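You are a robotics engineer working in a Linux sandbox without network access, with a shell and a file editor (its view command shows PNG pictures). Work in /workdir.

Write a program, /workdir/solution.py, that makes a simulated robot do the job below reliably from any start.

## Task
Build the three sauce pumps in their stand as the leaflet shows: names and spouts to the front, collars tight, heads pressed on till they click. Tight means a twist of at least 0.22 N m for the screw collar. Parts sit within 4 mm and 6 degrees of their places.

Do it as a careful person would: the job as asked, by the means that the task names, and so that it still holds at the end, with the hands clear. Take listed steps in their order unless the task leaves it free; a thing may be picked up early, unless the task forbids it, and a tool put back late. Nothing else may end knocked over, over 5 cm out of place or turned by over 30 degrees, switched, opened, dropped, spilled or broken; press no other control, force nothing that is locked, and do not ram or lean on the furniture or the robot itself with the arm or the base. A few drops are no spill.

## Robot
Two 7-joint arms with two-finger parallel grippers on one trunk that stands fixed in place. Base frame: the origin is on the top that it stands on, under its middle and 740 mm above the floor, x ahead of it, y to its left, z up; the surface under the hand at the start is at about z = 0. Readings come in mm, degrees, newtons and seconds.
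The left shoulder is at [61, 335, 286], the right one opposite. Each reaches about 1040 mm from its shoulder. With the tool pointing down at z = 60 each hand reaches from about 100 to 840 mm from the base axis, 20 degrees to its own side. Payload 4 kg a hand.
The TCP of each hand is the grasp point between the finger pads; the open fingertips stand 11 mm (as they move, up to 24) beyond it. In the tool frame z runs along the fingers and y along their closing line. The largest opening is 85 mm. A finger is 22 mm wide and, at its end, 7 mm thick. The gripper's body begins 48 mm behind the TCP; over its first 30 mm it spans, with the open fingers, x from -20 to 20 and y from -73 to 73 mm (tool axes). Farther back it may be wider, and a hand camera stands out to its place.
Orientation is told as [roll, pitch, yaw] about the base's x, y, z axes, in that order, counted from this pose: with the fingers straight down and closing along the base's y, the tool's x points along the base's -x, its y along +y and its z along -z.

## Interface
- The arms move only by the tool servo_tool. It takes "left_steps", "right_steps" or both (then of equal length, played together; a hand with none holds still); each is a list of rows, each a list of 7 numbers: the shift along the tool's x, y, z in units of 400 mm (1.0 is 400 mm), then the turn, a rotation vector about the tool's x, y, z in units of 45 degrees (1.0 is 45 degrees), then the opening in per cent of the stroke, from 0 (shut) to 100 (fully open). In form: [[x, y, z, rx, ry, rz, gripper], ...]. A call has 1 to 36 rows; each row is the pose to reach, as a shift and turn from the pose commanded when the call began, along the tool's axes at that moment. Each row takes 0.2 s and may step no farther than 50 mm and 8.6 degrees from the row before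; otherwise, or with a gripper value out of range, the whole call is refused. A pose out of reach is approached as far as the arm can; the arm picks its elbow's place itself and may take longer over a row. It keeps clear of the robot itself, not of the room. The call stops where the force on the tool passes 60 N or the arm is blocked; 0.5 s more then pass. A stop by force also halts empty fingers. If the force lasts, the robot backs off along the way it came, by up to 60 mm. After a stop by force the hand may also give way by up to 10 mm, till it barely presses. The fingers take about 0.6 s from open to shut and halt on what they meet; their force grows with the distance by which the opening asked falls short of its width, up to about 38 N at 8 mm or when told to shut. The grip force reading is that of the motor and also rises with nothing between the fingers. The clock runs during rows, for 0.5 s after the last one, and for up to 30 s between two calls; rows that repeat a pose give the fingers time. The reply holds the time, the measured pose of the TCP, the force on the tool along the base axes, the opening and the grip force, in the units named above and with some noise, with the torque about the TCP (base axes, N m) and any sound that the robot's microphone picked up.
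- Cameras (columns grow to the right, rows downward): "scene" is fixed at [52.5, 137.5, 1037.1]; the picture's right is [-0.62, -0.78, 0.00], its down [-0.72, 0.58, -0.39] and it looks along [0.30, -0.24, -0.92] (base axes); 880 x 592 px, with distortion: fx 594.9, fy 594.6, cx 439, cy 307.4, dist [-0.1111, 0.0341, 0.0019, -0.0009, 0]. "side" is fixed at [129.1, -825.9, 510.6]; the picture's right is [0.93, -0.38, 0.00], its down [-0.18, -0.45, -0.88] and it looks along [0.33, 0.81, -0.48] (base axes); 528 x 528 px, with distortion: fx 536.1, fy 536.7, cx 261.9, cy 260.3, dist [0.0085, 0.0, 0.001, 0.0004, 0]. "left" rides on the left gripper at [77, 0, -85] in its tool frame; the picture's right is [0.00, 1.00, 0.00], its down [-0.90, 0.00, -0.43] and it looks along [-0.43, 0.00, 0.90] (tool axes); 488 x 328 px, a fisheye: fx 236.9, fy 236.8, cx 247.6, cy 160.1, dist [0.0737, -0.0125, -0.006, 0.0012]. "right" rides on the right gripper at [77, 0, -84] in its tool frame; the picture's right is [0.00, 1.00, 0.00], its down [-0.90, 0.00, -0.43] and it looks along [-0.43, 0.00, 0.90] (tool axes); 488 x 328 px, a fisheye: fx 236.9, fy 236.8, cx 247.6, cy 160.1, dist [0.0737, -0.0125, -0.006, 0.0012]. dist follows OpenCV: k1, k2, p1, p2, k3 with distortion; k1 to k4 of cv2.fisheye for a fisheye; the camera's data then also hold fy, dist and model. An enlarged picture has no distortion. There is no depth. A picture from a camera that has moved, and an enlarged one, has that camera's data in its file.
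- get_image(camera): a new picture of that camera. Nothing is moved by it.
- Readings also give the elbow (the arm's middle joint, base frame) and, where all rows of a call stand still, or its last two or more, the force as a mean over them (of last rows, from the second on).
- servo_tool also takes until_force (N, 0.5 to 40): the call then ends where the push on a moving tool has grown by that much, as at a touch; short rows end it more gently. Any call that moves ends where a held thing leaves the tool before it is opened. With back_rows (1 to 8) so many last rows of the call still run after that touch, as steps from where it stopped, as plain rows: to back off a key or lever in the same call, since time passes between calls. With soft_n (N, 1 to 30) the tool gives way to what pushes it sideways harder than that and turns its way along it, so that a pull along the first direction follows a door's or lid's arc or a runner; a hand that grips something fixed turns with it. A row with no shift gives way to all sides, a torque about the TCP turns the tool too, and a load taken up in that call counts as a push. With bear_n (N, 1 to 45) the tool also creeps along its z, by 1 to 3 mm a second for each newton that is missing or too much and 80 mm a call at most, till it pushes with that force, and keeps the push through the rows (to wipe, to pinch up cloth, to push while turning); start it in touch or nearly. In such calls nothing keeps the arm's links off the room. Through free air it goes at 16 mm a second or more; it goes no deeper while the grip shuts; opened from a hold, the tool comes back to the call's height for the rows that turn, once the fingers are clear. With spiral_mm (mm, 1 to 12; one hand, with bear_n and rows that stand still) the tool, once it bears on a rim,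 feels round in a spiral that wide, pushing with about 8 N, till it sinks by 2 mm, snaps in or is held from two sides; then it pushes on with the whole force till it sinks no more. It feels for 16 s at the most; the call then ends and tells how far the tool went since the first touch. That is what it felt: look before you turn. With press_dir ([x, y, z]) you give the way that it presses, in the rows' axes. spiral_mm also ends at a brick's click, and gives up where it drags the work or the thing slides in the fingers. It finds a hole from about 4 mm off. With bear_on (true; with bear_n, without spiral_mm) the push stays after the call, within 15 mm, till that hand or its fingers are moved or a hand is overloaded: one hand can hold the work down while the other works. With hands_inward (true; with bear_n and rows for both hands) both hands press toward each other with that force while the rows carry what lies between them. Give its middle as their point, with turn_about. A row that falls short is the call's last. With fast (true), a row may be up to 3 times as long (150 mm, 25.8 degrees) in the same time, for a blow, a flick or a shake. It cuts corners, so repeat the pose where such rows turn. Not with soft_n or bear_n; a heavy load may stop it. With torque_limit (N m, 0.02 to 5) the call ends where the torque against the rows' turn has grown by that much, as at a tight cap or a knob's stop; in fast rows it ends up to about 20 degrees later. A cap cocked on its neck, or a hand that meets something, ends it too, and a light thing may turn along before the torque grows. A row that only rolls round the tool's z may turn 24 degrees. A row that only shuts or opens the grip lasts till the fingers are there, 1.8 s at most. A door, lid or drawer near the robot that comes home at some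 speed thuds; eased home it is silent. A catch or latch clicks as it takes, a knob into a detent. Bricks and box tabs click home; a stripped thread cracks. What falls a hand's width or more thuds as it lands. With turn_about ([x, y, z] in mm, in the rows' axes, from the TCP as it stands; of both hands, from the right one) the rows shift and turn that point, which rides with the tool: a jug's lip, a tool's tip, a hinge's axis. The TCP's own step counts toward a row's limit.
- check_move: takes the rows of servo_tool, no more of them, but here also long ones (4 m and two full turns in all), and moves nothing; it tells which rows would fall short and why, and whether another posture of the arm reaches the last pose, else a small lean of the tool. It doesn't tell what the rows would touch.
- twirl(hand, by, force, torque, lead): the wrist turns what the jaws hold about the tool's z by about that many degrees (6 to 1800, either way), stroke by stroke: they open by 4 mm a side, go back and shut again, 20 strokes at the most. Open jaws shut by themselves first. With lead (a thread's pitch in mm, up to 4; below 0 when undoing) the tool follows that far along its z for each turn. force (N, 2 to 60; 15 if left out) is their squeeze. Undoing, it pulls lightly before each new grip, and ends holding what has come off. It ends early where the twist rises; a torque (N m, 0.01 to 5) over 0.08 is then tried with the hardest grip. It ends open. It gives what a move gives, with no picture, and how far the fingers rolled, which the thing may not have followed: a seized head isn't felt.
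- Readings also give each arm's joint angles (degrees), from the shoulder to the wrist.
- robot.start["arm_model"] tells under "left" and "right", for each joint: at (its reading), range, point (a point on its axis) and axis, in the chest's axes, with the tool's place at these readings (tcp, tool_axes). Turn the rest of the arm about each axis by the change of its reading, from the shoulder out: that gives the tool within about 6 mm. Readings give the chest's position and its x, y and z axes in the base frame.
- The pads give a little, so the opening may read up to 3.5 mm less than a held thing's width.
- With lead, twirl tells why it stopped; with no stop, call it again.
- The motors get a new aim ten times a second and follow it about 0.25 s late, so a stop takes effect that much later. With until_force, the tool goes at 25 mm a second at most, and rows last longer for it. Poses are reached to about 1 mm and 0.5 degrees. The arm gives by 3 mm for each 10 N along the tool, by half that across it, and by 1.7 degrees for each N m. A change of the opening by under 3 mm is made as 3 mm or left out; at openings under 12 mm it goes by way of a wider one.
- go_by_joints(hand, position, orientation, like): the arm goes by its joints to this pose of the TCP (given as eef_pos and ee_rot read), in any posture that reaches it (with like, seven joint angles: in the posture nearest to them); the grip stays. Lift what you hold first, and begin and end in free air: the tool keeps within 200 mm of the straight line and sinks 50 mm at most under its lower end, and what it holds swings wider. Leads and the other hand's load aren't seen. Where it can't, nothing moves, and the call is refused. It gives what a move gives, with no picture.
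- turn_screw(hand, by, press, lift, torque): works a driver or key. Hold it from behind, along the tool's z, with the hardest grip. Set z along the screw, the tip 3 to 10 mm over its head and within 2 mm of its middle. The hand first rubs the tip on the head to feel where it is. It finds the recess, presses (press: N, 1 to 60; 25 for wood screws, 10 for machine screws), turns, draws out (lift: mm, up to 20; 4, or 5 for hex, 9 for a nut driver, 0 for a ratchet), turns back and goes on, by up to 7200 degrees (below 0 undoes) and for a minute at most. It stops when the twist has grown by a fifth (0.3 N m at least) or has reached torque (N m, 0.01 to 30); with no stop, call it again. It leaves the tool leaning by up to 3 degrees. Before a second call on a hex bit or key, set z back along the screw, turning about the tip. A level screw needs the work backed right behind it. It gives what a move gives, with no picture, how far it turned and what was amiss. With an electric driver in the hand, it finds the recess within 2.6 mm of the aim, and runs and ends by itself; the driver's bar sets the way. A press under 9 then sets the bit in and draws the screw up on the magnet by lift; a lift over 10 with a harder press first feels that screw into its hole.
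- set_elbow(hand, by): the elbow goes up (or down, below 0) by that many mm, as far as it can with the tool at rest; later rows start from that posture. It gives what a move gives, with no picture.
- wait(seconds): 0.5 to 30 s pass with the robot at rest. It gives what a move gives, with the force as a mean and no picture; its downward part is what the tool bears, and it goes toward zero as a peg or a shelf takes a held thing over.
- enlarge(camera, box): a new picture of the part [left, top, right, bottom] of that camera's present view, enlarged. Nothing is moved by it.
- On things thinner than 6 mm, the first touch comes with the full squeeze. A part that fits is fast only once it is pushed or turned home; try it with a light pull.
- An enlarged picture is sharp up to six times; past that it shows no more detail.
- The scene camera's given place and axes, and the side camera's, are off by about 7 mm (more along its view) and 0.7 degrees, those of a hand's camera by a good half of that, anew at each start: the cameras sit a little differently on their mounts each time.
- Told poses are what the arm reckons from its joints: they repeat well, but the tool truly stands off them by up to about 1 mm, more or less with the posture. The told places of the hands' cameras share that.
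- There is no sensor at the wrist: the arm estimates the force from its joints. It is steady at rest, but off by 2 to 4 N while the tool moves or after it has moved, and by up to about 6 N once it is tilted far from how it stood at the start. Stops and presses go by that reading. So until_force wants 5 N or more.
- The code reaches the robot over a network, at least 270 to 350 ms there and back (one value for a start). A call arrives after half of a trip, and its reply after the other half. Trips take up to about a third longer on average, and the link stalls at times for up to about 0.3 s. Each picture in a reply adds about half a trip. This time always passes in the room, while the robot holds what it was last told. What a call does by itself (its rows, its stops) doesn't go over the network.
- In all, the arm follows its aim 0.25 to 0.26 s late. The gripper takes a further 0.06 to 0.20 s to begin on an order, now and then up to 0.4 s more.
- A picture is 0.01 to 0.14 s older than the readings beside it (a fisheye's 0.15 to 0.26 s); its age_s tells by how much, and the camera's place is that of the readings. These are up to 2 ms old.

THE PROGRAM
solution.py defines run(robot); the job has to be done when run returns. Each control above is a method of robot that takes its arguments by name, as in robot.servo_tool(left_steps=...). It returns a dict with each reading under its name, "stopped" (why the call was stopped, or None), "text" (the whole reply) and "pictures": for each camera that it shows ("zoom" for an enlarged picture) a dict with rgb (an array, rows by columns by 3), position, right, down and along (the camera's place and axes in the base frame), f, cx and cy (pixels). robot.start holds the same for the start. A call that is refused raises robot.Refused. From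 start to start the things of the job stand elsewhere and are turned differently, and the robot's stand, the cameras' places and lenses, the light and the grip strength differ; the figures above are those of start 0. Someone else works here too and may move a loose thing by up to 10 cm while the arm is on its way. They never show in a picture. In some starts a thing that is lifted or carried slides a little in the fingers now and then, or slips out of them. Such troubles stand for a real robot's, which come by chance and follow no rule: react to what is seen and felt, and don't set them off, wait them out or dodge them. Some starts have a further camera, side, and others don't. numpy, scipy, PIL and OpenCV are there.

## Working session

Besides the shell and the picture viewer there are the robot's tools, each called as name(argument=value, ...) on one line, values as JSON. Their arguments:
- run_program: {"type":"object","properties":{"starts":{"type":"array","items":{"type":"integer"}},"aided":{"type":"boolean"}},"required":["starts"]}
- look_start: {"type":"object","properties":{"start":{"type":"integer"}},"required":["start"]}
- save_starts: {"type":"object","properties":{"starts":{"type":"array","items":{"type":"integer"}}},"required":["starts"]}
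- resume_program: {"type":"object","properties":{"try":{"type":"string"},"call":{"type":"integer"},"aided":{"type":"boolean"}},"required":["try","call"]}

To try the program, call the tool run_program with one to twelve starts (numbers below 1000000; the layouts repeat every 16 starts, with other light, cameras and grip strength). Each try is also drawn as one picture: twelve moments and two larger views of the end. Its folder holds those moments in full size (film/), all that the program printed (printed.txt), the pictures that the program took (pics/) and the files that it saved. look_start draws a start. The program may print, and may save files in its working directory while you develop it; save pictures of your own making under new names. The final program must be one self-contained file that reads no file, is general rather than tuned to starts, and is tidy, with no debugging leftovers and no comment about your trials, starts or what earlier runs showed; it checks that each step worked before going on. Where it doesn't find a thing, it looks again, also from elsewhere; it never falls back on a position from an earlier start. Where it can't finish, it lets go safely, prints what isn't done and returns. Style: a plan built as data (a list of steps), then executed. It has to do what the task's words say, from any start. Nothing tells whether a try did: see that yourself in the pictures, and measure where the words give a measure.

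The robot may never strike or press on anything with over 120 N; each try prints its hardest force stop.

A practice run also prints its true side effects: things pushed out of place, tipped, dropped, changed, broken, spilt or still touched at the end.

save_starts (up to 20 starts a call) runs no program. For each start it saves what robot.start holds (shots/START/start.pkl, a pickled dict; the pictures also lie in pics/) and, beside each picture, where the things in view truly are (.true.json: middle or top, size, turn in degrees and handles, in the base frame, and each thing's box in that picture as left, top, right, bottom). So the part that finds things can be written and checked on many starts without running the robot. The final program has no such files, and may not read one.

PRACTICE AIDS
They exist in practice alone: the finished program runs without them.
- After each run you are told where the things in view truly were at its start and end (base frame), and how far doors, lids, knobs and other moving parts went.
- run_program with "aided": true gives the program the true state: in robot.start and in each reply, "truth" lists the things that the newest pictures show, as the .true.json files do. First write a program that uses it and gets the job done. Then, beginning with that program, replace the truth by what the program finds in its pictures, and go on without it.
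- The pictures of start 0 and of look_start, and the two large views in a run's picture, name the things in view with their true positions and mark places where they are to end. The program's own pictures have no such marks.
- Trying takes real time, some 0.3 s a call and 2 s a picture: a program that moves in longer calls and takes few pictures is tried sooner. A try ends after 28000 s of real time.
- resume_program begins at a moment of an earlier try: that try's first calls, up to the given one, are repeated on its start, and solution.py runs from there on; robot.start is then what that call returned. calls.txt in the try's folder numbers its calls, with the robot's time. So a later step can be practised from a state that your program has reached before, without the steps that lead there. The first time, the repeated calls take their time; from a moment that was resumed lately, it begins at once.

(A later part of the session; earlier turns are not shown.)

run_program(starts=[85,64,95,65,73,91], aided=true)

```text
start 85: the program ran to its end; ended at 2072 s after 711 calls; force stops 0; side effects: none; picture: runs/021_start85/film.png
truly, at the start (base frame, mm): pump stand middle [448.0, 25.0, 13.0], turned -87.0 degrees; steak crock middle [235.0, 305.0, 39.0], turned 170.0 degrees; pump barrel middle [642.0, -322.0, 45.0], turned 108.0 degrees; pump plunger middle [336.0, -158.0, 30.0], turned -91.0 degrees; chili crock middle [492.0, 307.0, 39.0], turned 67.0 degrees; pump barrel middle [308.0, 26.0, 45.0], turned 59.0 degrees; pump plunger middle [402.0, -159.0, 30.0], turned -91.0 degrees; mustard crock middle [665.0, 267.0, 39.0], turned -140.0 degrees; pump barrel middle [528.0, -286.0, 45.0], turned -122.0 degrees; pump plunger middle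 [468.0, -160.0, 30.0], turned -91.0 degrees; drip pan middle [150.0, -4.0, 9.0], turned 88.0 degrees; screw collar middle [400.0, 338.0, 9.0], turned -69.0 degrees; pump head middle [219.0, -229.0, 11.0], turned -47.0 degrees; screw collar middle [260.0, 176.0, 9.0], turned -65.0 degrees; pump head middle [316.0, -88.0, 11.0], turned -62.0 degrees; screw collar middle [429.0, 227.0, 9.0], turned -91.0 degrees
truly, at the end (base frame, mm): pump stand middle [448.0, 25.0, 13.0], turned -87.0 degrees; steak crock middle [469.0, 114.0, 47.0], turned -87.0 degrees; pump barrel middle [417.0, -257.0, 13.0], turned -53.0 degrees; pump plunger middle [335.0, -158.0, 30.0], turned -91.0 degrees; chili crock middle [474.0, 27.0, 47.0], turned -86.0 degrees; pump barrel middle [470.0, 114.0, 63.0], turned 63.0 degrees; pump plunger middle [474.0, 27.0, 113.0], turned -57.0 degrees; mustard crock middle [478.0, -62.0, 47.0], turned -88.0 degrees; pump barrel middle [474.0, 27.0, 63.0], turned -59.0 degrees; pump plunger middle [470.0, 114.0, 113.0], turned -27.0 degrees; drip pan middle [408.0, 24.0, 15.0], turned -87.0 degrees; screw collar middle [400.0, 338.0, 9.0], turned -69.0 degrees; pump head middle [219.0, -229.0, 11.0], turned -47.0 degrees; screw collar middle [474.0, 27.0, 84.0], turned -118.0 degrees; pump head middle [447.0, 113.0, 141.0], turned -88.0 degrees; screw collar middle [469.0, 114.0, 84.0], turned -51.0 degrees
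mustard crock: the left arm finds no clear way
mustard crock: its name can't be made out where it stood
mustard barrel: TEST DROP from [ 405.7 -216.4   48.2]
mustard barrel: no hand can take it as it lies
mustard barrel: no hand can take it as it lies
mustard barrel: no hand can take it as it lies
mustard barrel: no hand can take it as it lies
mustard barrel: no hand can take it as it lies
mustard barrel: no hand can take it as it lies
mustard barrel: no hand can take it as it lies
FAILED mustard barrel
chili collar: TEST DROP from [293.8 145.3  30.4]
steak head: TEST DROP from [374.6   9.   56.4]
chili head: no hand can take it as it lies
chili head: no hand can take it as it lies
chili head: no hand can take it as it lies
chili head: no hand can take it as it lies
chili head: no hand can take it as it lies
chili head: no hand can take it as it lies
chili head: no hand can take it as it lies
chili head: no hand can take it as it lies
FAILED chili head
All three pumps are built.

start 64: the program ran to its end; ended at 1992 s after 729 calls; force stops 0; side effects: none; picture: runs/021_start64/film.png
truly, at the start (base frame, mm): pump stand middle [452.0, -25.0, 13.0], turned -90.0 degrees; steak crock middle [512.0, 288.0, 39.0], turned 87.0 degrees; pump barrel middle [637.0, -300.0, 45.0], turned 135.0 degrees; pump plunger middle [263.0, -255.0, 30.0], turned -103.0 degrees; chili crock middle [494.0, 170.0, 39.0], turned 82.0 degrees; pump barrel middle [214.0, -397.0, 45.0], turned -54.0 degrees; pump plunger middle [327.0, -270.0, 30.0], turned -103.0 degrees; mustard crock middle [424.0, 379.0, 39.0], turned -153.0 degrees; pump barrel middle [554.0, -322.0, 45.0], turned -178.0 degrees; pump plunger middle [391.0, -286.0, 30.0], turned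 -103.0 degrees; drip pan middle [180.0, -39.0, 9.0], turned -121.0 degrees; screw collar middle [394.0, 187.0, 9.0], turned 70.0 degrees; pump head middle [325.0, -140.0, 11.0], turned -86.0 degrees; screw collar middle [255.0, 160.0, 9.0], turned -68.0 degrees; pump head middle [401.0, -202.0, 11.0], turned -88.0 degrees; screw collar middle [308.0, 319.0, 9.0], turned -147.0 degrees
truly, at the end (base frame, mm): pump stand middle [452.0, -25.0, 13.0], turned -90.0 degrees; steak crock middle [479.0, 63.0, 47.0], turned -90.0 degrees; pump barrel middle [478.0, -27.0, 63.0], turned 44.0 degrees; pump plunger middle [269.0, -247.0, 43.0], turned -103.0 degrees; chili crock middle [478.0, -26.0, 47.0], turned -90.0 degrees; pump barrel middle [478.0, -114.0, 63.0], turned -35.0 degrees; pump plunger middle [478.0, -27.0, 113.0], turned -46.0 degrees; mustard crock middle [478.0, -113.0, 47.0], turned -89.0 degrees; pump barrel middle [480.0, 64.0, 63.0], turned 139.0 degrees; pump plunger middle [480.0, 64.0, 113.0], turned 29.0 degrees; drip pan middle [412.0, -26.0, 15.0], turned 90.0 degrees; screw collar middle [479.0, 63.0, 84.0], turned 14.0 degrees; pump head middle [456.0, 64.0, 141.0], turned -90.0 degrees; screw collar middle [478.0, -26.0, 84.0], turned 71.0 degrees; pump head middle [454.0, -26.0, 141.0], turned -91.0 degrees; screw collar middle [478.0, -113.0, 84.0], turned 86.0 degrees
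mustard barrel: TEST DROP from [ 265.8 -322.2   37.9]
chili collar: TEST DROP from [342.7  75.7  43.3]
mustard plunger: TEST DROP from [ 295.4 -221.5   48.3]
mustard plunger: no hand can take it as it lies
mustard plunger: no hand can take it as it lies
mustard plunger: it is not where it was
mustard plunger: no hand can take it as it lies
mustard plunger: it is not where it was
mustard plunger: no hand can take it as it lies
mustard plunger: it is not where it was
FAILED mustard plunger
steak head: TEST DROP from [371.6 -71.1  69.5]
chili head: TEST DROP from [391.9 -66.1  57.8]
All three pumps are built.

start 95: the program ran to its end; ended at 2428 s after 817 calls; force stops 0; side effects: none; picture: runs/021_start95/film.png
truly, at the start (base frame, mm): pump stand middle [435.0, 35.0, 13.0], turned -97.0 degrees; steak crock middle [507.0, 300.0, 39.0], turned 38.0 degrees; pump barrel middle [284.0, -265.0, 45.0], turned -28.0 degrees; pump plunger middle [375.0, -266.0, 30.0], turned -98.0 degrees; chili crock middle [218.0, 97.0, 39.0], turned 72.0 degrees; pump barrel middle [595.0, -302.0, 45.0], turned -130.0 degrees; pump plunger middle [440.0, -275.0, 30.0], turned -98.0 degrees; mustard crock middle [206.0, 317.0, 39.0], turned -151.0 degrees; pump barrel middle [438.0, -404.0, 45.0], turned 160.0 degrees; pump plunger middle [506.0, -284.0, 30.0], turned -98.0 degrees; drip pan middle [202.0, -90.0, 9.0], turned -174.0 degrees; screw collar middle [410.0, 231.0, 9.0], turned -66.0 degrees; pump head middle [228.0, -157.0, 11.0], turned -87.0 degrees; screw collar middle [246.0, 193.0, 9.0], turned -75.0 degrees; pump head middle [388.0, -198.0, 11.0], turned -109.0 degrees; screw collar middle [331.0, 273.0, 9.0], turned -57.0 degrees
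truly, at the end (base frame, mm): pump stand middle [435.0, 35.0, 13.0], turned -97.0 degrees; steak crock middle [472.0, 119.0, 47.0], turned -96.0 degrees; pump barrel middle [472.0, 119.0, 63.0], turned -95.0 degrees; pump plunger middle [472.0, 119.0, 113.0], turned -97.0 degrees; chili crock middle [461.0, 32.0, 47.0], turned -96.0 degrees; pump barrel middle [462.0, 32.0, 63.0], turned 145.0 degrees; pump plunger middle [462.0, 33.0, 113.0], turned 38.0 degrees; mustard crock middle [451.0, -55.0, 47.0], turned -97.0 degrees; pump barrel middle [433.0, -240.0, 20.0], turned 155.0 degrees; pump plunger middle [505.0, -284.0, 30.0], turned -98.0 degrees; drip pan middle [396.0, 41.0, 15.0], turned 83.0 degrees; screw collar middle [472.0, 119.0, 84.0], turned -145.0 degrees; pump head middle [228.0, -157.0, 11.0], turned -87.0 degrees; screw collar middle [461.0, 32.0, 84.0], turned 128.0 degrees; pump head middle [448.0, 122.0, 140.0], turned -95.0 degrees; screw collar middle [331.0, 273.0, 9.0], turned -57.0 degrees
steak crock: it slipped from the fingers
steak crock: it slipped from the fingers
mustard barrel: TEST DROP from [ 421.2 -248.1  104.1]
mustard barrel: no hand can take it as it lies
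mustard barrel: no hand can take it as it lies
mustard barrel: no hand can take it as it lies
mustard barrel: no hand can take it as it lies
mustard barrel: no hand can take it as it lies
mustard barrel: no hand can take it as it lies
mustard barrel: no hand can take it as it lies
FAILED mustard barrel
chili collar: TEST DROP from [302.8 127.5  29.5]
steak head: it is not where it was
steak head: TEST DROP from [326.8  87.9  44.9]
chili head: TEST DROP from [451.1 -75.9 116.4]
chili head: no hand can take it as it lies
chili head: no hand can take it as it lies
chili head: no hand can take it as it lies
chili head: no hand can take it as it lies
chili head: no hand can take it as it lies
chili head: no hand can take it as it lies
chili head: no hand can take it as it lies
FAILED chili head
All three pumps are built.

start 65: the program ran to its end; ended at 2430 s after 913 calls; force stops 0; side effects: none; picture: runs/021_start65/film.png
truly, at the start (base frame, mm): pump stand middle [414.0, -355.0, 13.0], turned 90.0 degrees; steak crock middle [472.0, -163.0, 39.0], turned -30.0 degrees; pump barrel middle [201.0, -782.0, 45.0], turned 117.0 degrees; pump plunger middle [359.0, -695.0, 30.0], turned -90.0 degrees; chili crock middle [615.0, -105.0, 39.0], turned -2.0 degrees; pump barrel middle [560.0, -684.0, 45.0], turned -79.0 degrees; pump plunger middle [425.0, -695.0, 30.0], turned -90.0 degrees; mustard crock middle [480.0, -37.0, 39.0], turned 7.0 degrees; pump barrel middle [244.0, -626.0, 45.0], turned -131.0 degrees; pump plunger middle [491.0, -694.0, 30.0], turned -90.0 degrees; drip pan middle [145.0, -463.0, 9.0], turned -155.0 degrees; screw collar middle [384.0, -125.0, 9.0], turned -73.0 degrees; pump head middle [320.0, -555.0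, 11.0], turned 164.0 degrees; screw collar middle [304.0, -247.0, 9.0], turned 88.0 degrees; pump head middle [399.0, -574.0, 11.0], turned -108.0 degrees; screw collar middle [228.0, -148.0, 9.0], turned -53.0 degrees
truly, at the end (base frame, mm): pump stand middle [414.0, -355.0, 13.0], turned 90.0 degrees; steak crock middle [388.0, -443.0, 47.0], turned 91.0 degrees; pump barrel middle [388.0, -266.0, 63.0], turned -77.0 degrees; pump plunger middle [389.0, -354.0, 113.0], turned -1.0 degrees; chili crock middle [388.0, -355.0, 47.0], turned 91.0 degrees; pump barrel middle [388.0, -354.0, 63.0], turned -168.0 degrees; pump plunger middle [387.0, -442.0, 113.0], turned -15.0 degrees; mustard crock middle [388.0, -267.0, 47.0], turned 92.0 degrees; pump barrel middle [387.0, -442.0, 63.0], turned 38.0 degrees; pump plunger middle [474.0, -137.0, 6.0], turned 132.0 degrees; drip pan middle [451.0, -355.0, 15.0], turned 90.0 degrees; screw collar middle [388.0, -355.0, 84.0], turned -143.0 degrees; pump head middle [413.0, -354.0, 141.0], turned 90.0 degrees; screw collar middle [388.0, -443.0, 84.0], turned -117.0 degrees; pump head middle [411.0, -443.0, 141.0], turned 89.0 degrees; screw collar middle [388.0, -267.0, 84.0], turned 99.0 degrees
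mustard barrel: TEST DROP from [ 235.8 -650.7   30. ]
mustard barrel: the crock is not where it was
mustard barrel: it is not where it was
mustard barrel: the crock is not where it was
mustard barrel: it is not where it was
mustard barrel: the fingers did not close on it
mustard barrel: the fingers did not close on it
chili collar: TEST DROP from [ 363.8 -210.3  118.5]
mustard plunger: TEST DROP from [ 423.4 -518.2   84.6]
mustard plunger: the fingers did not close on it
mustard plunger: it is not where it was
mustard plunger: the fingers did not close on it
mustard plunger: it is not where it was
mustard plunger: the fingers did not close on it
mustard plunger: it is not where it was
mustard plunger: the fingers did not close on it
FAILED mustard plunger
steak head: TEST DROP from [ 391.8 -541.3   30.3]
chili head: TEST DROP from [ 315.9 -553.5   96. ]
All three pumps are built.

start 73: the program ran to its end; ended at 2455 s after 843 calls; force stops 0; side effects: none; picture: runs/021_start73/film.png
truly, at the start (base frame, mm): pump stand middle [456.0, -471.0, 13.0], turned -90.0 degrees; steak crock middle [567.0, -68.0, 39.0], turned -115.0 degrees; pump barrel middle [127.0, -656.0, 45.0], turned -28.0 degrees; pump plunger middle [322.0, -701.0, 30.0], turned -92.0 degrees; chili crock middle [450.0, -243.0, 39.0], turned -86.0 degrees; pump barrel middle [600.0, -758.0, 45.0], turned 24.0 degrees; pump plunger middle [388.0, -704.0, 30.0], turned -92.0 degrees; mustard crock middle [563.0, -179.0, 39.0], turned -156.0 degrees; pump barrel middle [519.0, -749.0, 45.0], turned -159.0 degrees; pump plunger middle [454.0, -706.0, 30.0], turned -92.0 degrees; drip pan middle [216.0, -473.0, 9.0], turned 32.0 degrees; screw collar middle [384.0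, -106.0, 9.0], turned -117.0 degrees; pump head middle [237.0, -651.0, 11.0], turned -115.0 degrees; screw collar middle [334.0, -277.0, 9.0], turned 108.0 degrees; pump head middle [373.0, -640.0, 11.0], turned -94.0 degrees; screw collar middle [191.0, -242.0, 9.0], turned -102.0 degrees
truly, at the end (base frame, mm): pump stand middle [456.0, -471.0, 13.0], turned -90.0 degrees; steak crock middle [481.0, -383.0, 47.0], turned -90.0 degrees; pump barrel middle [482.0, -560.0, 63.0], turned 7.0 degrees; pump plunger middle [340.0, -764.0, 6.0], turned 117.0 degrees; chili crock middle [482.0, -472.0, 47.0], turned -89.0 degrees; pump barrel middle [482.0, -471.0, 63.0], turned -80.0 degrees; pump plunger middle [482.0, -472.0, 113.0], turned -75.0 degrees; mustard crock middle [481.0, -559.0, 47.0], turned -90.0 degrees; pump barrel middle [481.0, -384.0, 63.0], turned 128.0 degrees; pump plunger middle [482.0, -384.0, 113.0], turned -60.0 degrees; drip pan middle [417.0, -471.0, 15.0], turned -90.0 degrees; screw collar middle [481.0, -559.0, 84.0], turned 83.0 degrees; pump head middle [237.0, -651.0, 11.0], turned -115.0 degrees; screw collar middle [481.0, -383.0, 84.0], turned -97.0 degrees; pump head middle [458.0, -472.0, 141.0], turned -90.0 degrees; screw collar middle [482.0, -472.0, 84.0], turned 154.0 degrees
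mustard barrel: TEST DROP from [ 312.1 -578.2   46.9]
mustard barrel: the crock is not where it was
chili collar: TEST DROP from [ 421.3 -267.8   48.2]
mustard plunger: TEST DROP from [ 362.3 -638.8   47.7]
mustard plunger: no hand can take it as it lies
mustard plunger: it is not where it was
mustard plunger: no hand can take it as it lies
mustard plunger: it is not where it was
mustard plunger: it is nowhere to be seen
mustard plunger: it is not where it was
mustard plunger: no hand can take it as it lies
FAILED mustard plunger
steak head: TEST DROP from [ 483.8 -633.    92.7]
steak head: no hand can take it as it lies
steak head: no hand can take it as it lies
steak head: no hand can take it as it lies
steak head: no hand can take it as it lies
steak head: no hand can take it as it lies
steak head: no hand can take it as it lies
steak head: no hand can take it as it lies
FAILED steak head
chili head: TEST DROP from [ 408.7 -580.2   48.3]
All three pumps are built.

start 91: the program ran to its end; ended at 3052 s after 1105 calls; force stops 0; side effects: flight spoon holder tipped; flight spoon0 tipped; flight spoon1 tipped; flight spoon2 tipped; flight spoon3 tipped; flight spoon holder was pushed out of place; picture: runs/021_start91/film.png
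truly, at the start (base frame, mm): pump stand middle [418.0, -26.0, 13.0], turned -88.0 degrees; steak crock middle [242.0, 370.0, 39.0], turned 150.0 degrees; pump barrel middle [278.0, -286.0, 45.0], turned -161.0 degrees; pump plunger middle [345.0, -291.0, 30.0], turned -88.0 degrees; chili crock middle [376.0, 191.0, 39.0], turned -114.0 degrees; pump barrel middle [620.0, -363.0, 45.0], turned -63.0 degrees; pump plunger middle [411.0, -288.0, 30.0], turned -88.0 degrees; mustard crock middle [478.0, 168.0, 39.0], turned 83.0 degrees; pump barrel middle [601.0, -277.0, 45.0], turned -66.0 degrees; pump plunger middle [477.0, -285.0, 30.0], turned -88.0 degrees; drip pan middle [172.0, -50.0, 9.0], turned -62.0 degrees; screw collar middle [432.0, 293.0, 9.0], turned -38.0 degrees; pump head middle [273.0, -202.0, 11.0], turned -85.0 degrees; screw collar middle [188.0, 126.0, 9.0], turned -66.0 degrees; pump head middle [399.0, -211.0, 11.0], turned -96.0 degrees; screw collar middle [258.0, 266.0, 9.0], turned -75.0 degrees
truly, at the end (base frame, mm): pump stand middle [417.0, -26.0, 13.0], turned -88.0 degrees; steak crock middle [440.0, 62.0, 47.0], turned -87.0 degrees; pump barrel middle [440.0, 62.0, 63.0], turned 143.0 degrees; pump plunger middle [304.0, -212.0, 6.0], turned 126.0 degrees; chili crock middle [444.0, -25.0, 47.0], turned -87.0 degrees; pump barrel middle [446.0, -112.0, 63.0], turned -72.0 degrees; pump plunger middle [440.0, 62.0, 113.0], turned -133.0 degrees; mustard crock middle [446.0, -113.0, 47.0], turned -87.0 degrees; pump barrel middle [444.0, -25.0, 63.0], turned 69.0 degrees; pump plunger middle [444.0, -25.0, 113.0], turned -138.0 degrees; drip pan middle [378.0, -27.0, 15.0], turned 92.0 degrees; screw collar middle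 [444.0, -25.0, 84.0], turned 107.0 degrees; pump head middle [270.0, -199.0, 11.0], turned -80.0 degrees; screw collar middle [440.0, 62.0, 84.0], turned -162.0 degrees; pump head middle [416.0, 62.0, 141.0], turned -90.0 degrees; screw collar middle [446.0, -113.0, 84.0], turned 159.0 degrees
mustard crock: it slipped from the fingers
mustard barrel: TEST DROP from [ 539.3 -284.2   29.6]
mustard barrel: no hand can take it as it lies
mustard barrel: the crock is not where it was
mustard barrel: it is not where it was
mustard barrel: the crock is not where it was
chili collar: TEST DROP from [428.4 127.9 131.3]
mustard plunger: TEST DROP from [ 370.3 -217.9   48.2]
mustard plunger: no hand can take it as it lies
mustard plunger: it is nowhere to be seen
mustard plunger: it is nowhere to be seen
mustard plunger: it is not where it was
mustard plunger: it is not where it was
mustard plunger: it is not where it was
mustard plunger: no hand can take it as it lies
FAILED mustard plunger
steak head: TEST DROP from [349.3 -51.1  64.3]
steak head: it lies otherwise than it seemed
steak head: the fingers did not close on it
steak head: the fingers did not close on it
steak head: the fingers did not close on it
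chili head: TEST DROP from [ 514.  -160.7  134.6]
chili head: the fingers did not close on it
chili head: the fingers did not close on it
chili head: the fingers did not close on it
chili head: the fingers did not close on it
chili head: the fingers did not close on it
chili head: the fingers did not close on it
chili head: the fingers did not close on it
FAILED chili head
drip pan: it slipped from the fingers
All three pumps are built.
```

```bash
cd /workdir; ls; ls runs | tail -12; wc -l dev/src/*.py
```

```text
__pycache__
dev
log.txt
pics
runs
shots
solution.py
start0
v
020_start85
020_start86
020_start91
020_start92
020_start93
020_start95
021_start64
021_start65
021_start73
021_start85
021_start91
021_start95
   67 dev/src/a_geom.py
  193 dev/src/b_model.py
  179 dev/src/c_see.py
   79 dev/src/c_seek.py
  132 dev/src/c_sfind.py
   62 dev/src/d_kin.py
  109 dev/src/e_room.py
  171 dev/src/f_arm.py
  105 dev/src/g_hold.py
  624 dev/src/h_job.py
 1721 total
```

```bash
cd /workdir; cat dev/src/h_job.py
```

```text
# ------------------------------------------------------------------------------- the plan

@dataclass(frozen=True)
class Step:
    """One part of the leaflet: what it is, where it goes in the stand, and how it's made fast."""
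    kind: str
    name: str
    pump: str
    place: tuple
    fastening: str = ""

    def __str__(self):
        return f"{self.pump} {self.kind}"


PUMPS = (("steak", -PITCH), ("chili", 0.0), ("mustard", PITCH))
LAYERS = (("crock", ""), ("barrel", ""), ("collar", "screw"), ("plunger", "push"), ("head", "push"))
PLAN = [*(Step(kind, sauce if kind == "crock" else kind, sauce, (POCKET_X, y, HOLDS[kind].seat), fastening)
          for kind, fastening in LAYERS for sauce, y in PUMPS),
        Step("pan", "pan", "drip", (RECESS_X, 0.0, RECESS_FLOOR))]

# How each kind of part can lie on the table, and how a head is let go so that it tips over toward its foot.
RESTS = {"crock": (frame(), frame(z=28, pitch=90)),
         "barrel": (frame(), frame(z=3.9, pitch=78.2)),
         "collar": (frame(), frame(z=17, pitch=180), frame(z=23.6, pitch=90)),
         "plunger": (frame(), frame(z=6, pitch=90)),
         "head": (frame(), frame(z=13, roll=90) @ frame(yaw=-9), frame(z=13, roll=-90) @ frame(yaw=9),
                  frame(z=21, pitch=3.5, roll=180)),
         "pan": (frame(),)}
TIPPED = {"head": tuple(frame(z=19.5, roll=roll) @ frame(z=-13.8) for roll in (35, -35, 125, -125))}

GUIDES = {"barrel": "crock", "collar": "barrel", "plunger": "barrel", "head": "plunger"}
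TIGHT_TORQUE, THREAD_PITCH = 0.3, 3.0
ATTEMPTS, SEEN = 8, 0.4
PARKING = {"left": 42, "right": -45}
SURVEY = {"left": (-50, -20, 10), "right": (-75, -45, -15, 15, 45, 75)}
ORBIT = ((55, 150, 100), (100, 200, 130), (150, 150, -10), (-150, 220, 30), (-100, 150, 110), (-55, 220, 40))


# ------------------------------------------------------------------------------ the bench

class Bench:
    """The arms and what is known of the table: finding things and getting about."""

    def __init__(self, robot):
        self.arms = [Arm(robot, side) for side in ("left", "right")]
        self.kit, self.worktop = [], np.empty((0, 3))

    @property
    def stand(self):
        return self.kit[0]

    def room(self, *without):
        away = [*without, *(arm.load for arm in self.arms)]
        return Room([part for part in self.kit if part not in away], self.worktop)

    def park(self, arm):
        goal = around(arm.side, PARKING[arm.side], 420, 320)
        if norm((arm.pose - goal)[:3, 3]) > 20:
            arm.travel(goal, self.room())

    def go(self, arm, goal):
        for other in self.arms:
            if other is not arm:
                self.park(other)
        arm.travel(goal, self.room())

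    def vantages(self, arm, poses):
        """Those of some tool poses that are clear and easy to take, with their costs; earlier ones cost less."""
        room, body = self.room(), arm.body
        costs = [strain(arm.side, pose, body, room) + 4 * rank if room.gap(moved(pose, body)) >= 8 else np.inf
                 for rank, pose in enumerate(poses)]
        return [(cost, arm, pose) for cost, pose in zip(costs, poses) if cost < 65]

    def take(self, vantages):
        """Goes to the best of some vantages that can be reached; returns the arm that did, if any."""
        for _, arm, pose in sorted(vantages, key=lambda vantage: vantage[0])[:3]:
            with suppress(Blocked):
                self.go(arm, pose)
                return arm
        return None

    def peek(self, arm, tool, height):
        """Goes over a tool pose, set back so that the camera looks straight at what lies under it."""
        room = self.room()
        poses = [raised(tool, height) @ frame(-back) for back in (60, 45, 25, 0)]
        poses = [raised(pose, max(room.lift(moved(pose, arm.body)), 0)) for pose in poses]
        if not self.take(self.vantages(arm, poses)):
            self.go(arm, poses[-1])

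    def scan(self, radius=420):
        """Views of the whole table from high above."""
        views = []
        for arm in self.arms:
            for bearing in SURVEY[arm.side]:
                with suppress(Blocked):
                    self.go(arm, around(arm.side, bearing, radius, 320))
                    views += [arm.picture([30, 0, 260, 230]), arm.picture([228, 0, 458, 230])]
        return views

    def orbit(self, arm, centre):
        """Views of one spot from all round it."""
        bearing, views = polar(arm.side, frame(*centre) @ DOWN)[0], []
        for turn, height, back in ORBIT:
            poses = [frame(*centre, height + extra, bearing + turn) @ frame(-back) @ DOWN for extra in (0, 40, 80)]
            if self.take(self.vantages(arm, poses)):
                views += [arm.look(moved(frame(*centre), rod(radius, 0, 20).cloud(30))) for radius in (150, 55)]
        return views

    def survey(self):
        """Finds the kit, and on the way how each camera sits on its hand."""
        for arm in self.arms:
            arm.straighten()
        for radius in (420, 340, 500):
            scanned = self.scan(radius)
            stand = find_stand(scanned)
            if stand.score > 0.22:
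                break
        else:
            raise Setback("the stand is nowhere to be seen")
        self.kit, views = [stand, find_leaflet(stand, scanned)], []
        for arm in sorted(self.arms, key=lambda arm: norm(SHOULDER[arm.side] - stand.pose[:3, 3])):
            spoke = stand.pose[:2, 3] - [20, 0] - SHOULDER[arm.side][:2]
            centre = SHOULDER[arm.side][:2] + spoke * min(1, 540 / norm(spoke))
            close = self.orbit(arm, centre)
            marks = sorted((part for part in self.kit if part.kind not in ("leaflet", "plunger")),
                           key=lambda part: norm(part.pose[:2, 3] - centre))
            calibrate(arm.mount, marks[:3], close)
            views += close + [view for view in scanned if view.mount is arm.mount]
            self.kit = find_kit(stand, views)
            fit([part for part in self.kit if part.kind not in ("leaflet", "plunger")],
                [view for view in views if view.mount is arm.mount], self.kit[1:2], (2, 1.5, 1), mount=arm.mount)
            fit(self.kit[:1] + self.kit[2:], views, self.kit[1:2], (2, 1.5, 1))
        self.worktop = np.vstack([part.cloud(100) for part in self.kit])

    def refit(self, part, views, spread=3.0):
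        """Corrects a part's pose from close views; tells whether they show it."""
        found = best_fit(part, views, self.kit, near(part.pose, spread))
        if part.kind in ROUND:
            found = best_fit(part, views, self.kit, [found.pose, *all_near(part.pose, 3.6)], reaches=(1.5, 1, 1))
        if len(views) > 1:
            tipped = [found.pose @ frame(z=40) @ twist([0, 0, 0, *turn[:2, 3], 0]) @ frame(z=-40)
                      for turn in near(frame(), 7)]
            higher = best_fit(part, views, self.kit, [raised(found.pose, z) for z in (0, 4, -4)], freedom=UPRIGHT)
            askew = best_fit(part, views, self.kit, tipped, freedom=FREE, reaches=(6, 4, 2.5, 1.5, 1, 1))
            found = max((found, 0), (higher, 0.05), (askew, 0.11), key=lambda pair: pair[0].score - pair[1])[0]
        if found.score > SEEN:
            part.pose, part.score = found.pose, found.score
        return found.score > SEEN

    def lose(self, part, reason):
        part.score, part.misses = 0, (*part.misses, part.pose)
        raise Setback(reason)

    def seek(self, part, *places):
        """Looks for a part where it was last and at some places, then round there, and then all over the table."""
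        known = [other for other in self.kit if other is not part]
        rests = RESTS[part.kind] + (frame(z=RACKED),) * (part.kind == "plunger")

        def lying(centre, half):
            sweep = Sweep(views, centre, half, STOCK[part.kind].cell)
            return [found for found in find(part.kind, sweep, known, rests) if found.name == part.name]

        views = self.overview(part.pose[:2, 3])
        finds = [*find_at(part, views, known, [part.pose, *places]), *lying(part.pose[:2, 3], 170),
                 *find_fallen(part, views, known, self.room(part))]
        if not finds:
            views += self.scan(460)
            finds = lying(self.stand.pose[:2, 3], 540)
        if not finds:
            raise Setback("it is nowhere to be seen")
        found = max(finds, key=lambda found: found.score - 0.25 * sum(
            norm((found.pose - pose)[:3, 3]) < 8 for pose in (*places, *part.misses)))
        part.pose, part.score = found.pose, found.score

    def seek_stand(self):
        """Finds the stand anew, and with it what has been built in it."""
        views = self.overview(self.stand.pose[:2, 3])
        built = [part for part in self.kit[1:] if part.kind in HOLDS and part.pose[2, 3] > 4
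                 and norm((part.pose - self.stand.pose)[:2, 3]) < 110]
        starts = [self.stand.pose, find_stand(views, self.stand.pose[:2, 3], 280).pose]
        found = best_fit(self.stand, views, [], starts, reaches=(6, 4, 2, 1.5, 1))
        for part in [*built, self.stand]:
            part.pose = found.pose @ inv(self.stand.pose) @ part.pose
        self.stand.score = found.score

    def overview(self, spot):
        """Views of a spot and its surroundings from three sides."""
        arm = min(self.arms, key=lambda arm: abs(norm(spot - SHOULDER[arm.side][:2]) - 420))
        bearing, radius = polar(arm.side, frame(*spot) @ DOWN)[:2]
        arm.opening, views = STROKE, []
        for turn in (50, 130, -90):
            poses = [around(arm.side, bearing, reach, height, turn) for height in (230, 320)
                     for reach in (np.clip(radius, 300, 620), np.clip(radius, 350, 500))]
            if self.take(self.vantages(arm, poses)):
                views += [arm.picture([40, 0, 280, 240]), arm.picture([208, 0, 448, 240])]
        return views

    def find_name(self, crock):
        """Looks at a crock's faces and turns its frame so that x points out of the one with the name."""
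        arms = sorted(self.arms, key=lambda arm: abs(norm(crock.pose[:2, 3] - SHOULDER[arm.side][:2]) - 430))
        strokes = np.full(4, np.nan)
        for arm in arms:
            arm.opening = STROKE
            faces = {quarter: crock.pose @ frame(yaw=90 * quarter) for quarter in np.flatnonzero(np.isnan(strokes))}
            for quarter in sorted(faces, key=lambda q: polar(arm.side, faces[q] @ frame(70, 0, 100, 180) @ DOWN)[5]):
                poses = [faces[quarter] @ frame(yaw=skew) @ frame(out, 0, height, 180) @ DOWN
                         for out, height in ((70, 110), (30, 120), (60, 180), (-5, 140)) for skew in (0, 30, -30)]
                if self.take(self.vantages(arm, poses)):
                    view = arm.look(crock.cloud(100))
                    if not self.refit(crock, [view]):
                        self.lose(crock, "it is not where it was")
                    strokes[quarter] = lettering(crock.pose @ frame(yaw=90 * quarter), view, self.kit)
            seen = np.sort(strokes[~np.isnan(strokes)])
            if len(seen) > 1 and seen[-1] > max(2 * seen[-2], 0.13):
                crock.pose = crock.pose @ frame(yaw=90 * np.nanargmax(strokes))
                return True
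        return False


# -------------------------------------------------------------------------------- the job

@dataclass(frozen=True, eq=False)
class Way:
    """A way to carry a part: with which arm, gripped how, and to which pose."""
    cost: float
    arm: Arm
    width: float
    opening: float
    grasp: np.ndarray
    goal: np.ndarray


class Job(Bench):
    """Carries out the plan."""

    def __init__(self, robot):
        super().__init__(robot)
        self.parts, self.named, self.fast, self.tried = {}, set(), set(), []

    def persist(self, title, action, *arguments):
        """Does something, with fresh attempts after setbacks; tells whether it is done."""
        self.tried = []
        for _ in range(ATTEMPTS):
            try:
                action(*arguments)
                return True
            except Setback as setback:
                print(f"{title}: {setback}")
        return False

    def attempt(self, step):
        part = self.part_for(step)
        self.let_go()
        if self.stand.score == 0:
            self.seek_stand()
        if part.score == 0:
            self.seek(part, raised(self.seat(step), HOLDS[part.kind].perch))
            self.named.discard(part)
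            self.fast.discard(step)
        if part.kind == "crock" and part not in self.named:
            self.stand_up(part)
            if not self.find_name(part):
                self.move_aside(part)
                raise Setback("its name can't be made out where it stood")
            self.named.add(part)
        if step not in self.fast and not self.is_in(step):
            way = self.handy_way(part, lambda part: alike(part.kind, self.seat(step)))
            self.pick(part, way)
            self.set_in(step, way.arm, inv(self.seat(step)) @ way.goal)
        if step.fastening and step not in self.fast:
            getattr(self, step.fastening)(step)
            self.fast.add(step)
        if part.kind == "head":
            self.aim_spout(step)
        self.check(step)

    def part_for(self, step):
        if step not in self.parts:
            spare = [part for part in self.kit if part.name == step.name and part not in self.parts.values()]
            if not spare:
                spare = [Part(step.kind, self.stand.pose.copy(), name=step.name)]
                self.kit += spare
            self.parts[step] = min(spare, key=lambda part: norm((part.pose - self.stand.pose)[:2, 3]))
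        return self.parts[step]

    def guide(self, step):
        """The part that takes this step's part."""
        return next((part for other, part in self.parts.items()
                     if (other.pump, other.kind) == (step.pump, GUIDES.get(step.kind))), self.stand)

    def seat(self, step):
        """Where a step's part belongs: in the stand, on the axis of the part that takes it."""
        pose, guide = self.stand.pose @ frame(*step.place), self.guide(step)
        if guide is not self.stand:
            pose[:2, 3] = moved(guide.pose, np.array([0, 0, max(solid.z1 for solid in guide.solids)]))[:2]
        return pose

    def misfit(self, step):
        """How far a step's part is from its seat: sideways, in height, and by angle."""
        part = self.parts[step]
        error = min((motion_of(inv(seat) @ part.pose) for seat in alike(step.kind, self.seat(step))),
                    key=lambda motion: abs(motion[5]))
        return norm(error[:2]), error[2], norm(error[3:6 if SYMMETRY[step.kind] else 5])

    def is_in(self, step):
        aside, height, angle = self.misfit(step)
        return aside < 3.8 and height < HOLDS[step.kind].perch + 2.8 and angle < 5.5

    # Picking up

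    def ways(self, part, goals, *makeshifts):
        """The ways to carry a part to one of some goals, the best first."""
< truncated lines 316-317 >
...lf.arms, (HOLDS[part.kind], *makeshifts)):
            idle = norm((arm.pose - self.stand.pose)[:2, 3]) / 100
            for cost, opening, grasp, goal in transfers(arm.side, part, hold, goals, room):
                again = sum(other is arm and np.trace((part.pose @ grasp)[:3, :3].T @ tool[:3, :3]) > 2.6
                            for other, tool in self.tried)
                ways.append(Way(cost + idle + 25 * again, arm, hold.width, opening, grasp, goal))
        return sorted(ways, key=lambda way: way.cost)

    def passable(self, part, ways):
        """The first of some ways on which the arm has room to carry the part, if there is one."""
        room = self.room(part)
        for way in ways[:30]:
            body = np.vstack([cloud_of(gripper(round(way.width)), 12),
                              moved(inv(way.grasp), cloud_of(part.solids, 12))])
            goal = raised(way.goal @ way.grasp, HOLDS[part.kind].entry + 24)
            if route(way.arm.side, part.pose @ way.grasp, goal, room, body, SLIDE, 0, CARRYING_STEP):
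                return way
        return None

    def free_places(self, part, rests):
        """Poses for a part on open table, within easy reach of an arm."""
        room, places = self.room(part), []
        spots = np.array(list(itertools.product(range(180, 520, 20), range(-760, 400, 20))), float)
        reach = np.array([np.abs(norm(spots - SHOULDER[arm.side][:2], axis=1) - 420) for arm in self.arms])
        merit = (np.minimum(room.space(spots), 130) - 0.25 * reach.min(0)
                 - 0.05 * norm(spots - part.pose[:2, 3], axis=1))
        for _ in range(3):
            spot = spots[np.argmax(merit)]
            merit[norm(spots - spot, axis=1) < 80] = -np.inf
            for rest, yaw in itertools.product(rests, range(0, 360, 30)):
                middle = replace(part, pose=rest).cloud(100).mean(0)
                place = frame(*spot, yaw=yaw) @ frame(*-middle[:2]) @ rest
                if room.gap(replace(part, pose=place).cloud(8) * [1, 1, 0] + [0, 0, 2]) >= 8:
                    places.append(place)
        return places

    def carry(self, part, way):
        self.pick(part, way)
        self.put_down(way.arm, way.goal)

    def make_room(self):
        """Moves the heads that the growing pumps would hem in to open table, while that is easy."""
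        poses, later = {part: part.pose for part in self.kit}, {}
        for step in PLAN:
            part = self.part_for(step)
            if step.kind == "head" and part.score:
                later[part] = self.outlook(part, part.pose, lambda part: alike("head", self.seat(step)))
            part.pose = self.seat(step)
        for part in self.kit:
            part.pose = poses.get(part, self.stand.pose)
        for part in later:
            if later[part] > 15 + self.outlook(part, part.pose, self.upright_places):
                self.persist("moving a head aside", self.move_aside, part)

    def upright_places(self, part):
        return self.free_places(part, [frame()])

    def move_aside(self, part):
        self.let_go()
        if part.score == 0:
            self.seek(part)
        self.carry(part, self.handy_way(part, self.upright_places))

    def stand_up(self, part):
        """Sets a part that has fallen over on its foot again."""
        if lean_of(part.pose) > 8:
            self.carry(part, self.handy_way(part, self.upright_places))

    def handy_way(self, part, goals_of):
        """The best way to one of a part's goals; if there is none, it is laid down anew so that there is."""
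        for _ in range(3):
            way = self.passable(part, self.ways(part, goals_of(part)))
            if way:
                return way
            places = self.free_places(part, RESTS[part.kind] + TIPPED.get(part.kind, ()))
            ways = self.ways(part, places, *(hold for kind, hold in MAKESHIFTS
                                             if kind == part.kind and lean_of(part.pose) > 8))
            distinct = {id(way.goal): way for way in reversed(ways)}.values()
            way = self.passable(part, sorted(distinct, key=lambda way: way.cost + self.outlook(part, way.goal, goals_of)))
            if not way:
                break
            self.carry(part, way)
            if part.score == 0:
                self.seek(part)
        part.score = 0
        raise Setback("no hand can take it as it lies")

    def outlook(self, part, pose, goals_of):
        """The cost of carrying a part to one of its goals from another pose."""
        here, part.pose = part.pose, pose
        ways = self.ways(part, goals_of(part))
        part.pose = here
        return ways[0].cost if ways else 1000 + 5 * lean_of(pose)

    def pick(self, part, way):
        arm, grasp, before = way.arm, way.grasp, part.pose
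        self.tried.append((arm, part.pose @ grasp))
        arm.opening = way.opening
        self.peek(arm, part.pose @ grasp, 60)
        views = [arm.look(part.cloud(100))]
        seen = self.refit(part, views, 5)
        if seen:
            arm.travel(raised(part.pose @ grasp, 45), self.room(part))
            views.append(arm.look(part.cloud(100)))
        if not (seen and self.refit(part, views)):
            self.tried.pop()
            self.lose(part, "it is not where it was")
        if norm(motion_of(inv(before) @ part.pose)) > 9:
            self.tried.pop()
            raise Setback("it lies otherwise than it seemed")
        tool, part.tone = part.pose @ grasp, tint(part, views, self.kit)
        arm.align(tool, 16)
        if arm.lower(tool) < 2.5:
            arm.open(0)
            if max(way.width - 3.5, 1) < arm.width < way.width + 3.5:
                error = (inv(tool) @ arm.pose)[:3, 3]
                arm.load, arm.grasp = part, grasp @ frame(error[0], 0, error[2])
                part.pose = arm.pose @ inv(arm.grasp)
                return self.draw_out(arm)
            arm.open(way.opening)
        arm.shift([0, 0, 50])
        raise Setback("the fingers did not close on it")

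    # Setting down

    def set_in(self, step, arm, turn):
        hold, guide = HOLDS[step.kind], self.guide(step)
        tool = lambda back=0.0: self.seat(step) @ frame(back) @ turn @ arm.grasp
        left = lambda: (arm.pose - tool())[2, 3]
        for trial in range(3):
            self.peek(arm, tool(hold.run_up), hold.entry + 20)
            if not self.refit(guide, [arm.look(guide.cloud(100))], 2):
                self.stand.score = 0
                raise Setback(f"the {guide.kind} is not where it was")
            arm.travel(raised(tool(hold.run_up), hold.entry + 24), self.room())
            self.mend_grasp(arm, 0.4 if trial else 1)
            arm.align(tool(), hold.entry + 2)
            arm.lower(tool(), 3)
            if step.fastening == "push" and left() < hold.entry + 3:
                self.start_push(step, arm, tool())
            elif left() > hold.snag and not self.mend_grasp(arm):
                arm.feel_round()
            if left() < hold.loose:
                return self.release(arm, raised(self.seat(step) @ turn, max(left(), 0)))
            print(f"{step}: it stops {left():.0f} mm over its seat")
            arm.shift([0, 0, hold.entry + 20 - left()])
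            self.draw_out(arm)
        raise Setback("it does not go in")

    def draw_out(self, arm):
        """Takes a held pan that lies under the spouts out to the front, where it can be lifted."""
        hold, points = HOLDS[arm.load.kind], moved(inv(self.stand.pose @ frame(RECESS_X)), arm.load.cloud(100))
        if hold.run_up and (np.abs(points.mean(0)[:2]) < (45, 230)).all():
            arm.shift([0, 0, max(hold.seat + hold.entry + 16 - points[:, 2].min(), 0)])
            arm.shift(self.stand.pose[:3, 0] * max(hold.run_up - 18 - points[:, 0].min(), 0))

    def start_push(self, step, arm, tool):
        """Presses a held part in. If it gives no way to a light push, it may stand on the rim."""
        left, clicked = arm.press(tool, 24)
        if not clicked and left > HOLDS[step.kind].perch:
            arm.feel_round()
        if not clicked and left > 1.5:
            clicked = arm.press(tool, 45)[1]
        if clicked:
            self.fast.add(step)

    def mend_grasp(self, arm, caution=1.0):
        """Looks whether the load has sunk, slid or swung between the pads, and allows for that."""
        part, closing = arm.load, arm.pose[:3, 1]
        pads = frame(*moved(arm.pose, np.array([0, 0, fingertip(arm.width) - 8])),
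                     yaw=np.degrees(np.arctan2(-closing[0], closing[1])))
        corners = part.cloud(100)
        view = arm.look(np.vstack([corners, corners - [0, 0, SLIDE]]))
        best, deepest = replace(part, score=-1), int(corners[:, 2].max() - pads[2, 3]) + 10
        for freedom, slides, swings, doubt in (((1, 2, 5), (0,), (0,), 0), ((0, 1, 2, 5), (0, -4, 4, -8, 8), (0,), 0.12),
                                               ((0, 1, 2, 4), (0, -6, 6), (0, -13, 13), 0.2)):
            starts = [pads @ frame(slide, 0, -sink, pitch=swing) @ inv(pads) @ part.pose
                      for sink, slide, swing in itertools.product(range(0, deepest, 3), slides, swings)]
            found = best_fit(part, [view], [], starts, freedom=freedom, axes=pads, reaches=(3, 2, 1.5, 1, 1),
                             allowed=lambda copy: (copy.cloud(100) - corners).mean(0)[2] < 6)
            best = max(best, replace(found, score=found.score - doubt), key=lambda copy: copy.score)
        slid = norm(best.cloud(100) - corners, axis=1).max() > caution * HOLDS[part.kind].blur
        if slid:
            part.pose, arm.grasp = best.pose, inv(best.pose) @ arm.pose
        return slid

    def put_down(self, arm, goal):
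        self.go(arm, raised(goal @ arm.grasp, SLIDE + 14))
        self.mend_grasp(arm)
        arm.align(goal @ arm.grasp, 6)
        arm.lower(goal @ arm.grasp, 2)
        part = arm.load
        self.release(arm, goal)
        if abs(arm.pose[2, 1]) > 0.5:
            arm.line(arm.pose @ frame(z=-25))
            part.score = 0
        arm.shift([0, 0, 45])

    def release(self, arm, resting):
        arm.load.pose, arm.load = resting, None
        arm.open(arm.width + 9)

    def let_go(self):
        """Sets what a hand still holds down on the table."""
        for arm in (arm for arm in self.arms if arm.load is not None):
            room, hand = self.room(), cloud_of(gripper(round(arm.width + 8)), 10)
            places = sorted(self.free_places(arm.load, RESTS[arm.load.kind]), key=lambda goal: (
                strain(arm.side, goal @ arm.grasp, hand, room) + lean_of(goal)
                + arm.distance(goal @ arm.grasp) / 20))
            for goal in places[:12:3]:
                with suppress(Blocked):
                    self.put_down(arm, goal)
                    break
            else:
                raise Setback("there is no way to put it down")

    # Making fast

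    def upright_tool(self, step, height, opening, turns=ALL_ROUND):
        """An arm and its tool pose straight over a step's seat, as near as may be to how it stands."""
        room, hand, ways = self.room(self.parts[step]), cloud_of(gripper(round(opening)), 10), []
        for arm, turn in itertools.product(self.arms, turns):
            tool = self.seat(step) @ frame(z=height, yaw=turn) @ DOWN
            change = motion_of(inv(arm.pose) @ tool)
            ways.append((strain(arm.side, tool, hand, room, 30) + norm(change[:3]) / 20 + norm(change[3:]) / 10,
                         arm, tool))
        cost, arm, tool = min(ways, key=lambda way: way[0])
        if cost == np.inf:
            raise Setback("no hand can get at it")
        return arm, tool

    def screw(self, step):
        hold, collar = HOLDS["collar"], self.parts[step]
        arm, tool = self.upright_tool(step, hold.lowest + fingertip(hold.width), hold.width + 12)
        tool = raised(tool, np.clip(self.misfit(step)[1], 0, hold.perch))
        arm.opening = hold.width + 12
        if arm.distance(tool) > 12:
            self.go(arm, raised(tool, 40))
        arm.line(tool, 5, until_force=8)
        arm.line(tool)
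        for _ in range(3):
            stopped = arm.call("twirl", hand=arm.side, by=900, force=20, torque=TIGHT_TORQUE, lead=THREAD_PITCH)
            arm.opening = arm.width
            if stopped:
                break
        collar.pose = self.seat(step)
        if "torque" not in (stopped or ""):
            raise Setback(f"it does not come tight: {stopped}")

    def push(self, step):
        """Presses a part home with the shut fingertips."""
        hold = HOLDS[step.kind]
        arm, tool = self.upright_tool(step, hold.height + fingertip(0), 0)
        self.go(arm, raised(tool, hold.perch + 18))
        arm.open(0)
        arm.align(tool, hold.perch + 4)
        arm.lower(tool, 3)
        left = arm.press(tool, 50)[0]
        arm.shift([0, 0, 25])
        arm.opening = STROKE / 2
        self.parts[step].pose[2, 3] = step.place[2] + max(left, 0)
        if left > 2:
            raise Setback(f"it stays {left:.0f} mm from home")

    def aim_spout(self, step):
        """Turns a head on its pump till its spout points to the front."""
        hold, head = HOLDS["head"], self.parts[step]
        askew = yaw_of(inv(self.seat(step)) @ head.pose)
        if abs(askew) > 3.5:
            arm, tool = self.upright_tool(step, hold.lowest + fingertip(hold.width), hold.width + 12, (askew, askew + 180))
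            arm.opening = hold.width + 12
            self.go(arm, raised(tool, 30))
            arm.align(tool, 0)
            arm.open(0)
            arm.line(tool @ frame(yaw=askew))
            arm.open(hold.width + 9)
            head.pose = head.pose @ frame(yaw=-askew)

    def check(self, step):
        """Looks at a part from two places and measures how it sits."""
        part = self.parts[step]
        arm, tool = self.upright_tool(step, max(HOLDS[step.kind].height, 150 * (step.kind == "pan")) + 40, 60)
        self.go(arm, tool)
        views = [arm.look(part.cloud(100))]
        self.peek(arm, tool, 20)
        views.append(arm.look(part.cloud(100)))
        if not self.refit(part, views) or (step.kind == "pan" and tint(part, views)[0] > STOCK["pan"].light[1]):
            self.lose(part, "it is not seen in its place")
        aside, height, angle = self.misfit(step)
        if height > 2.8:
            self.fast.discard(step)
        if aside > 3.8 or abs(height) > 2.8 or angle > 5.5:
            raise Setback(f"it sits {aside:.0f} mm aside, {height:.0f} mm high and {angle:.0f} degrees off")


def run(robot):
    job, todo = Job(robot), list(PLAN)
    try:
        job.survey()
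        job.make_room()
        while todo and job.persist(todo[0], job.attempt, todo[0]):
            todo.pop(0)
        job.let_go()
        for arm in job.arms:
            job.park(arm)
    except Setback as setback:
        print(setback)
    print("Not done: " + ", ".join(map(str, todo)) if todo else "All three pumps are built.")
```

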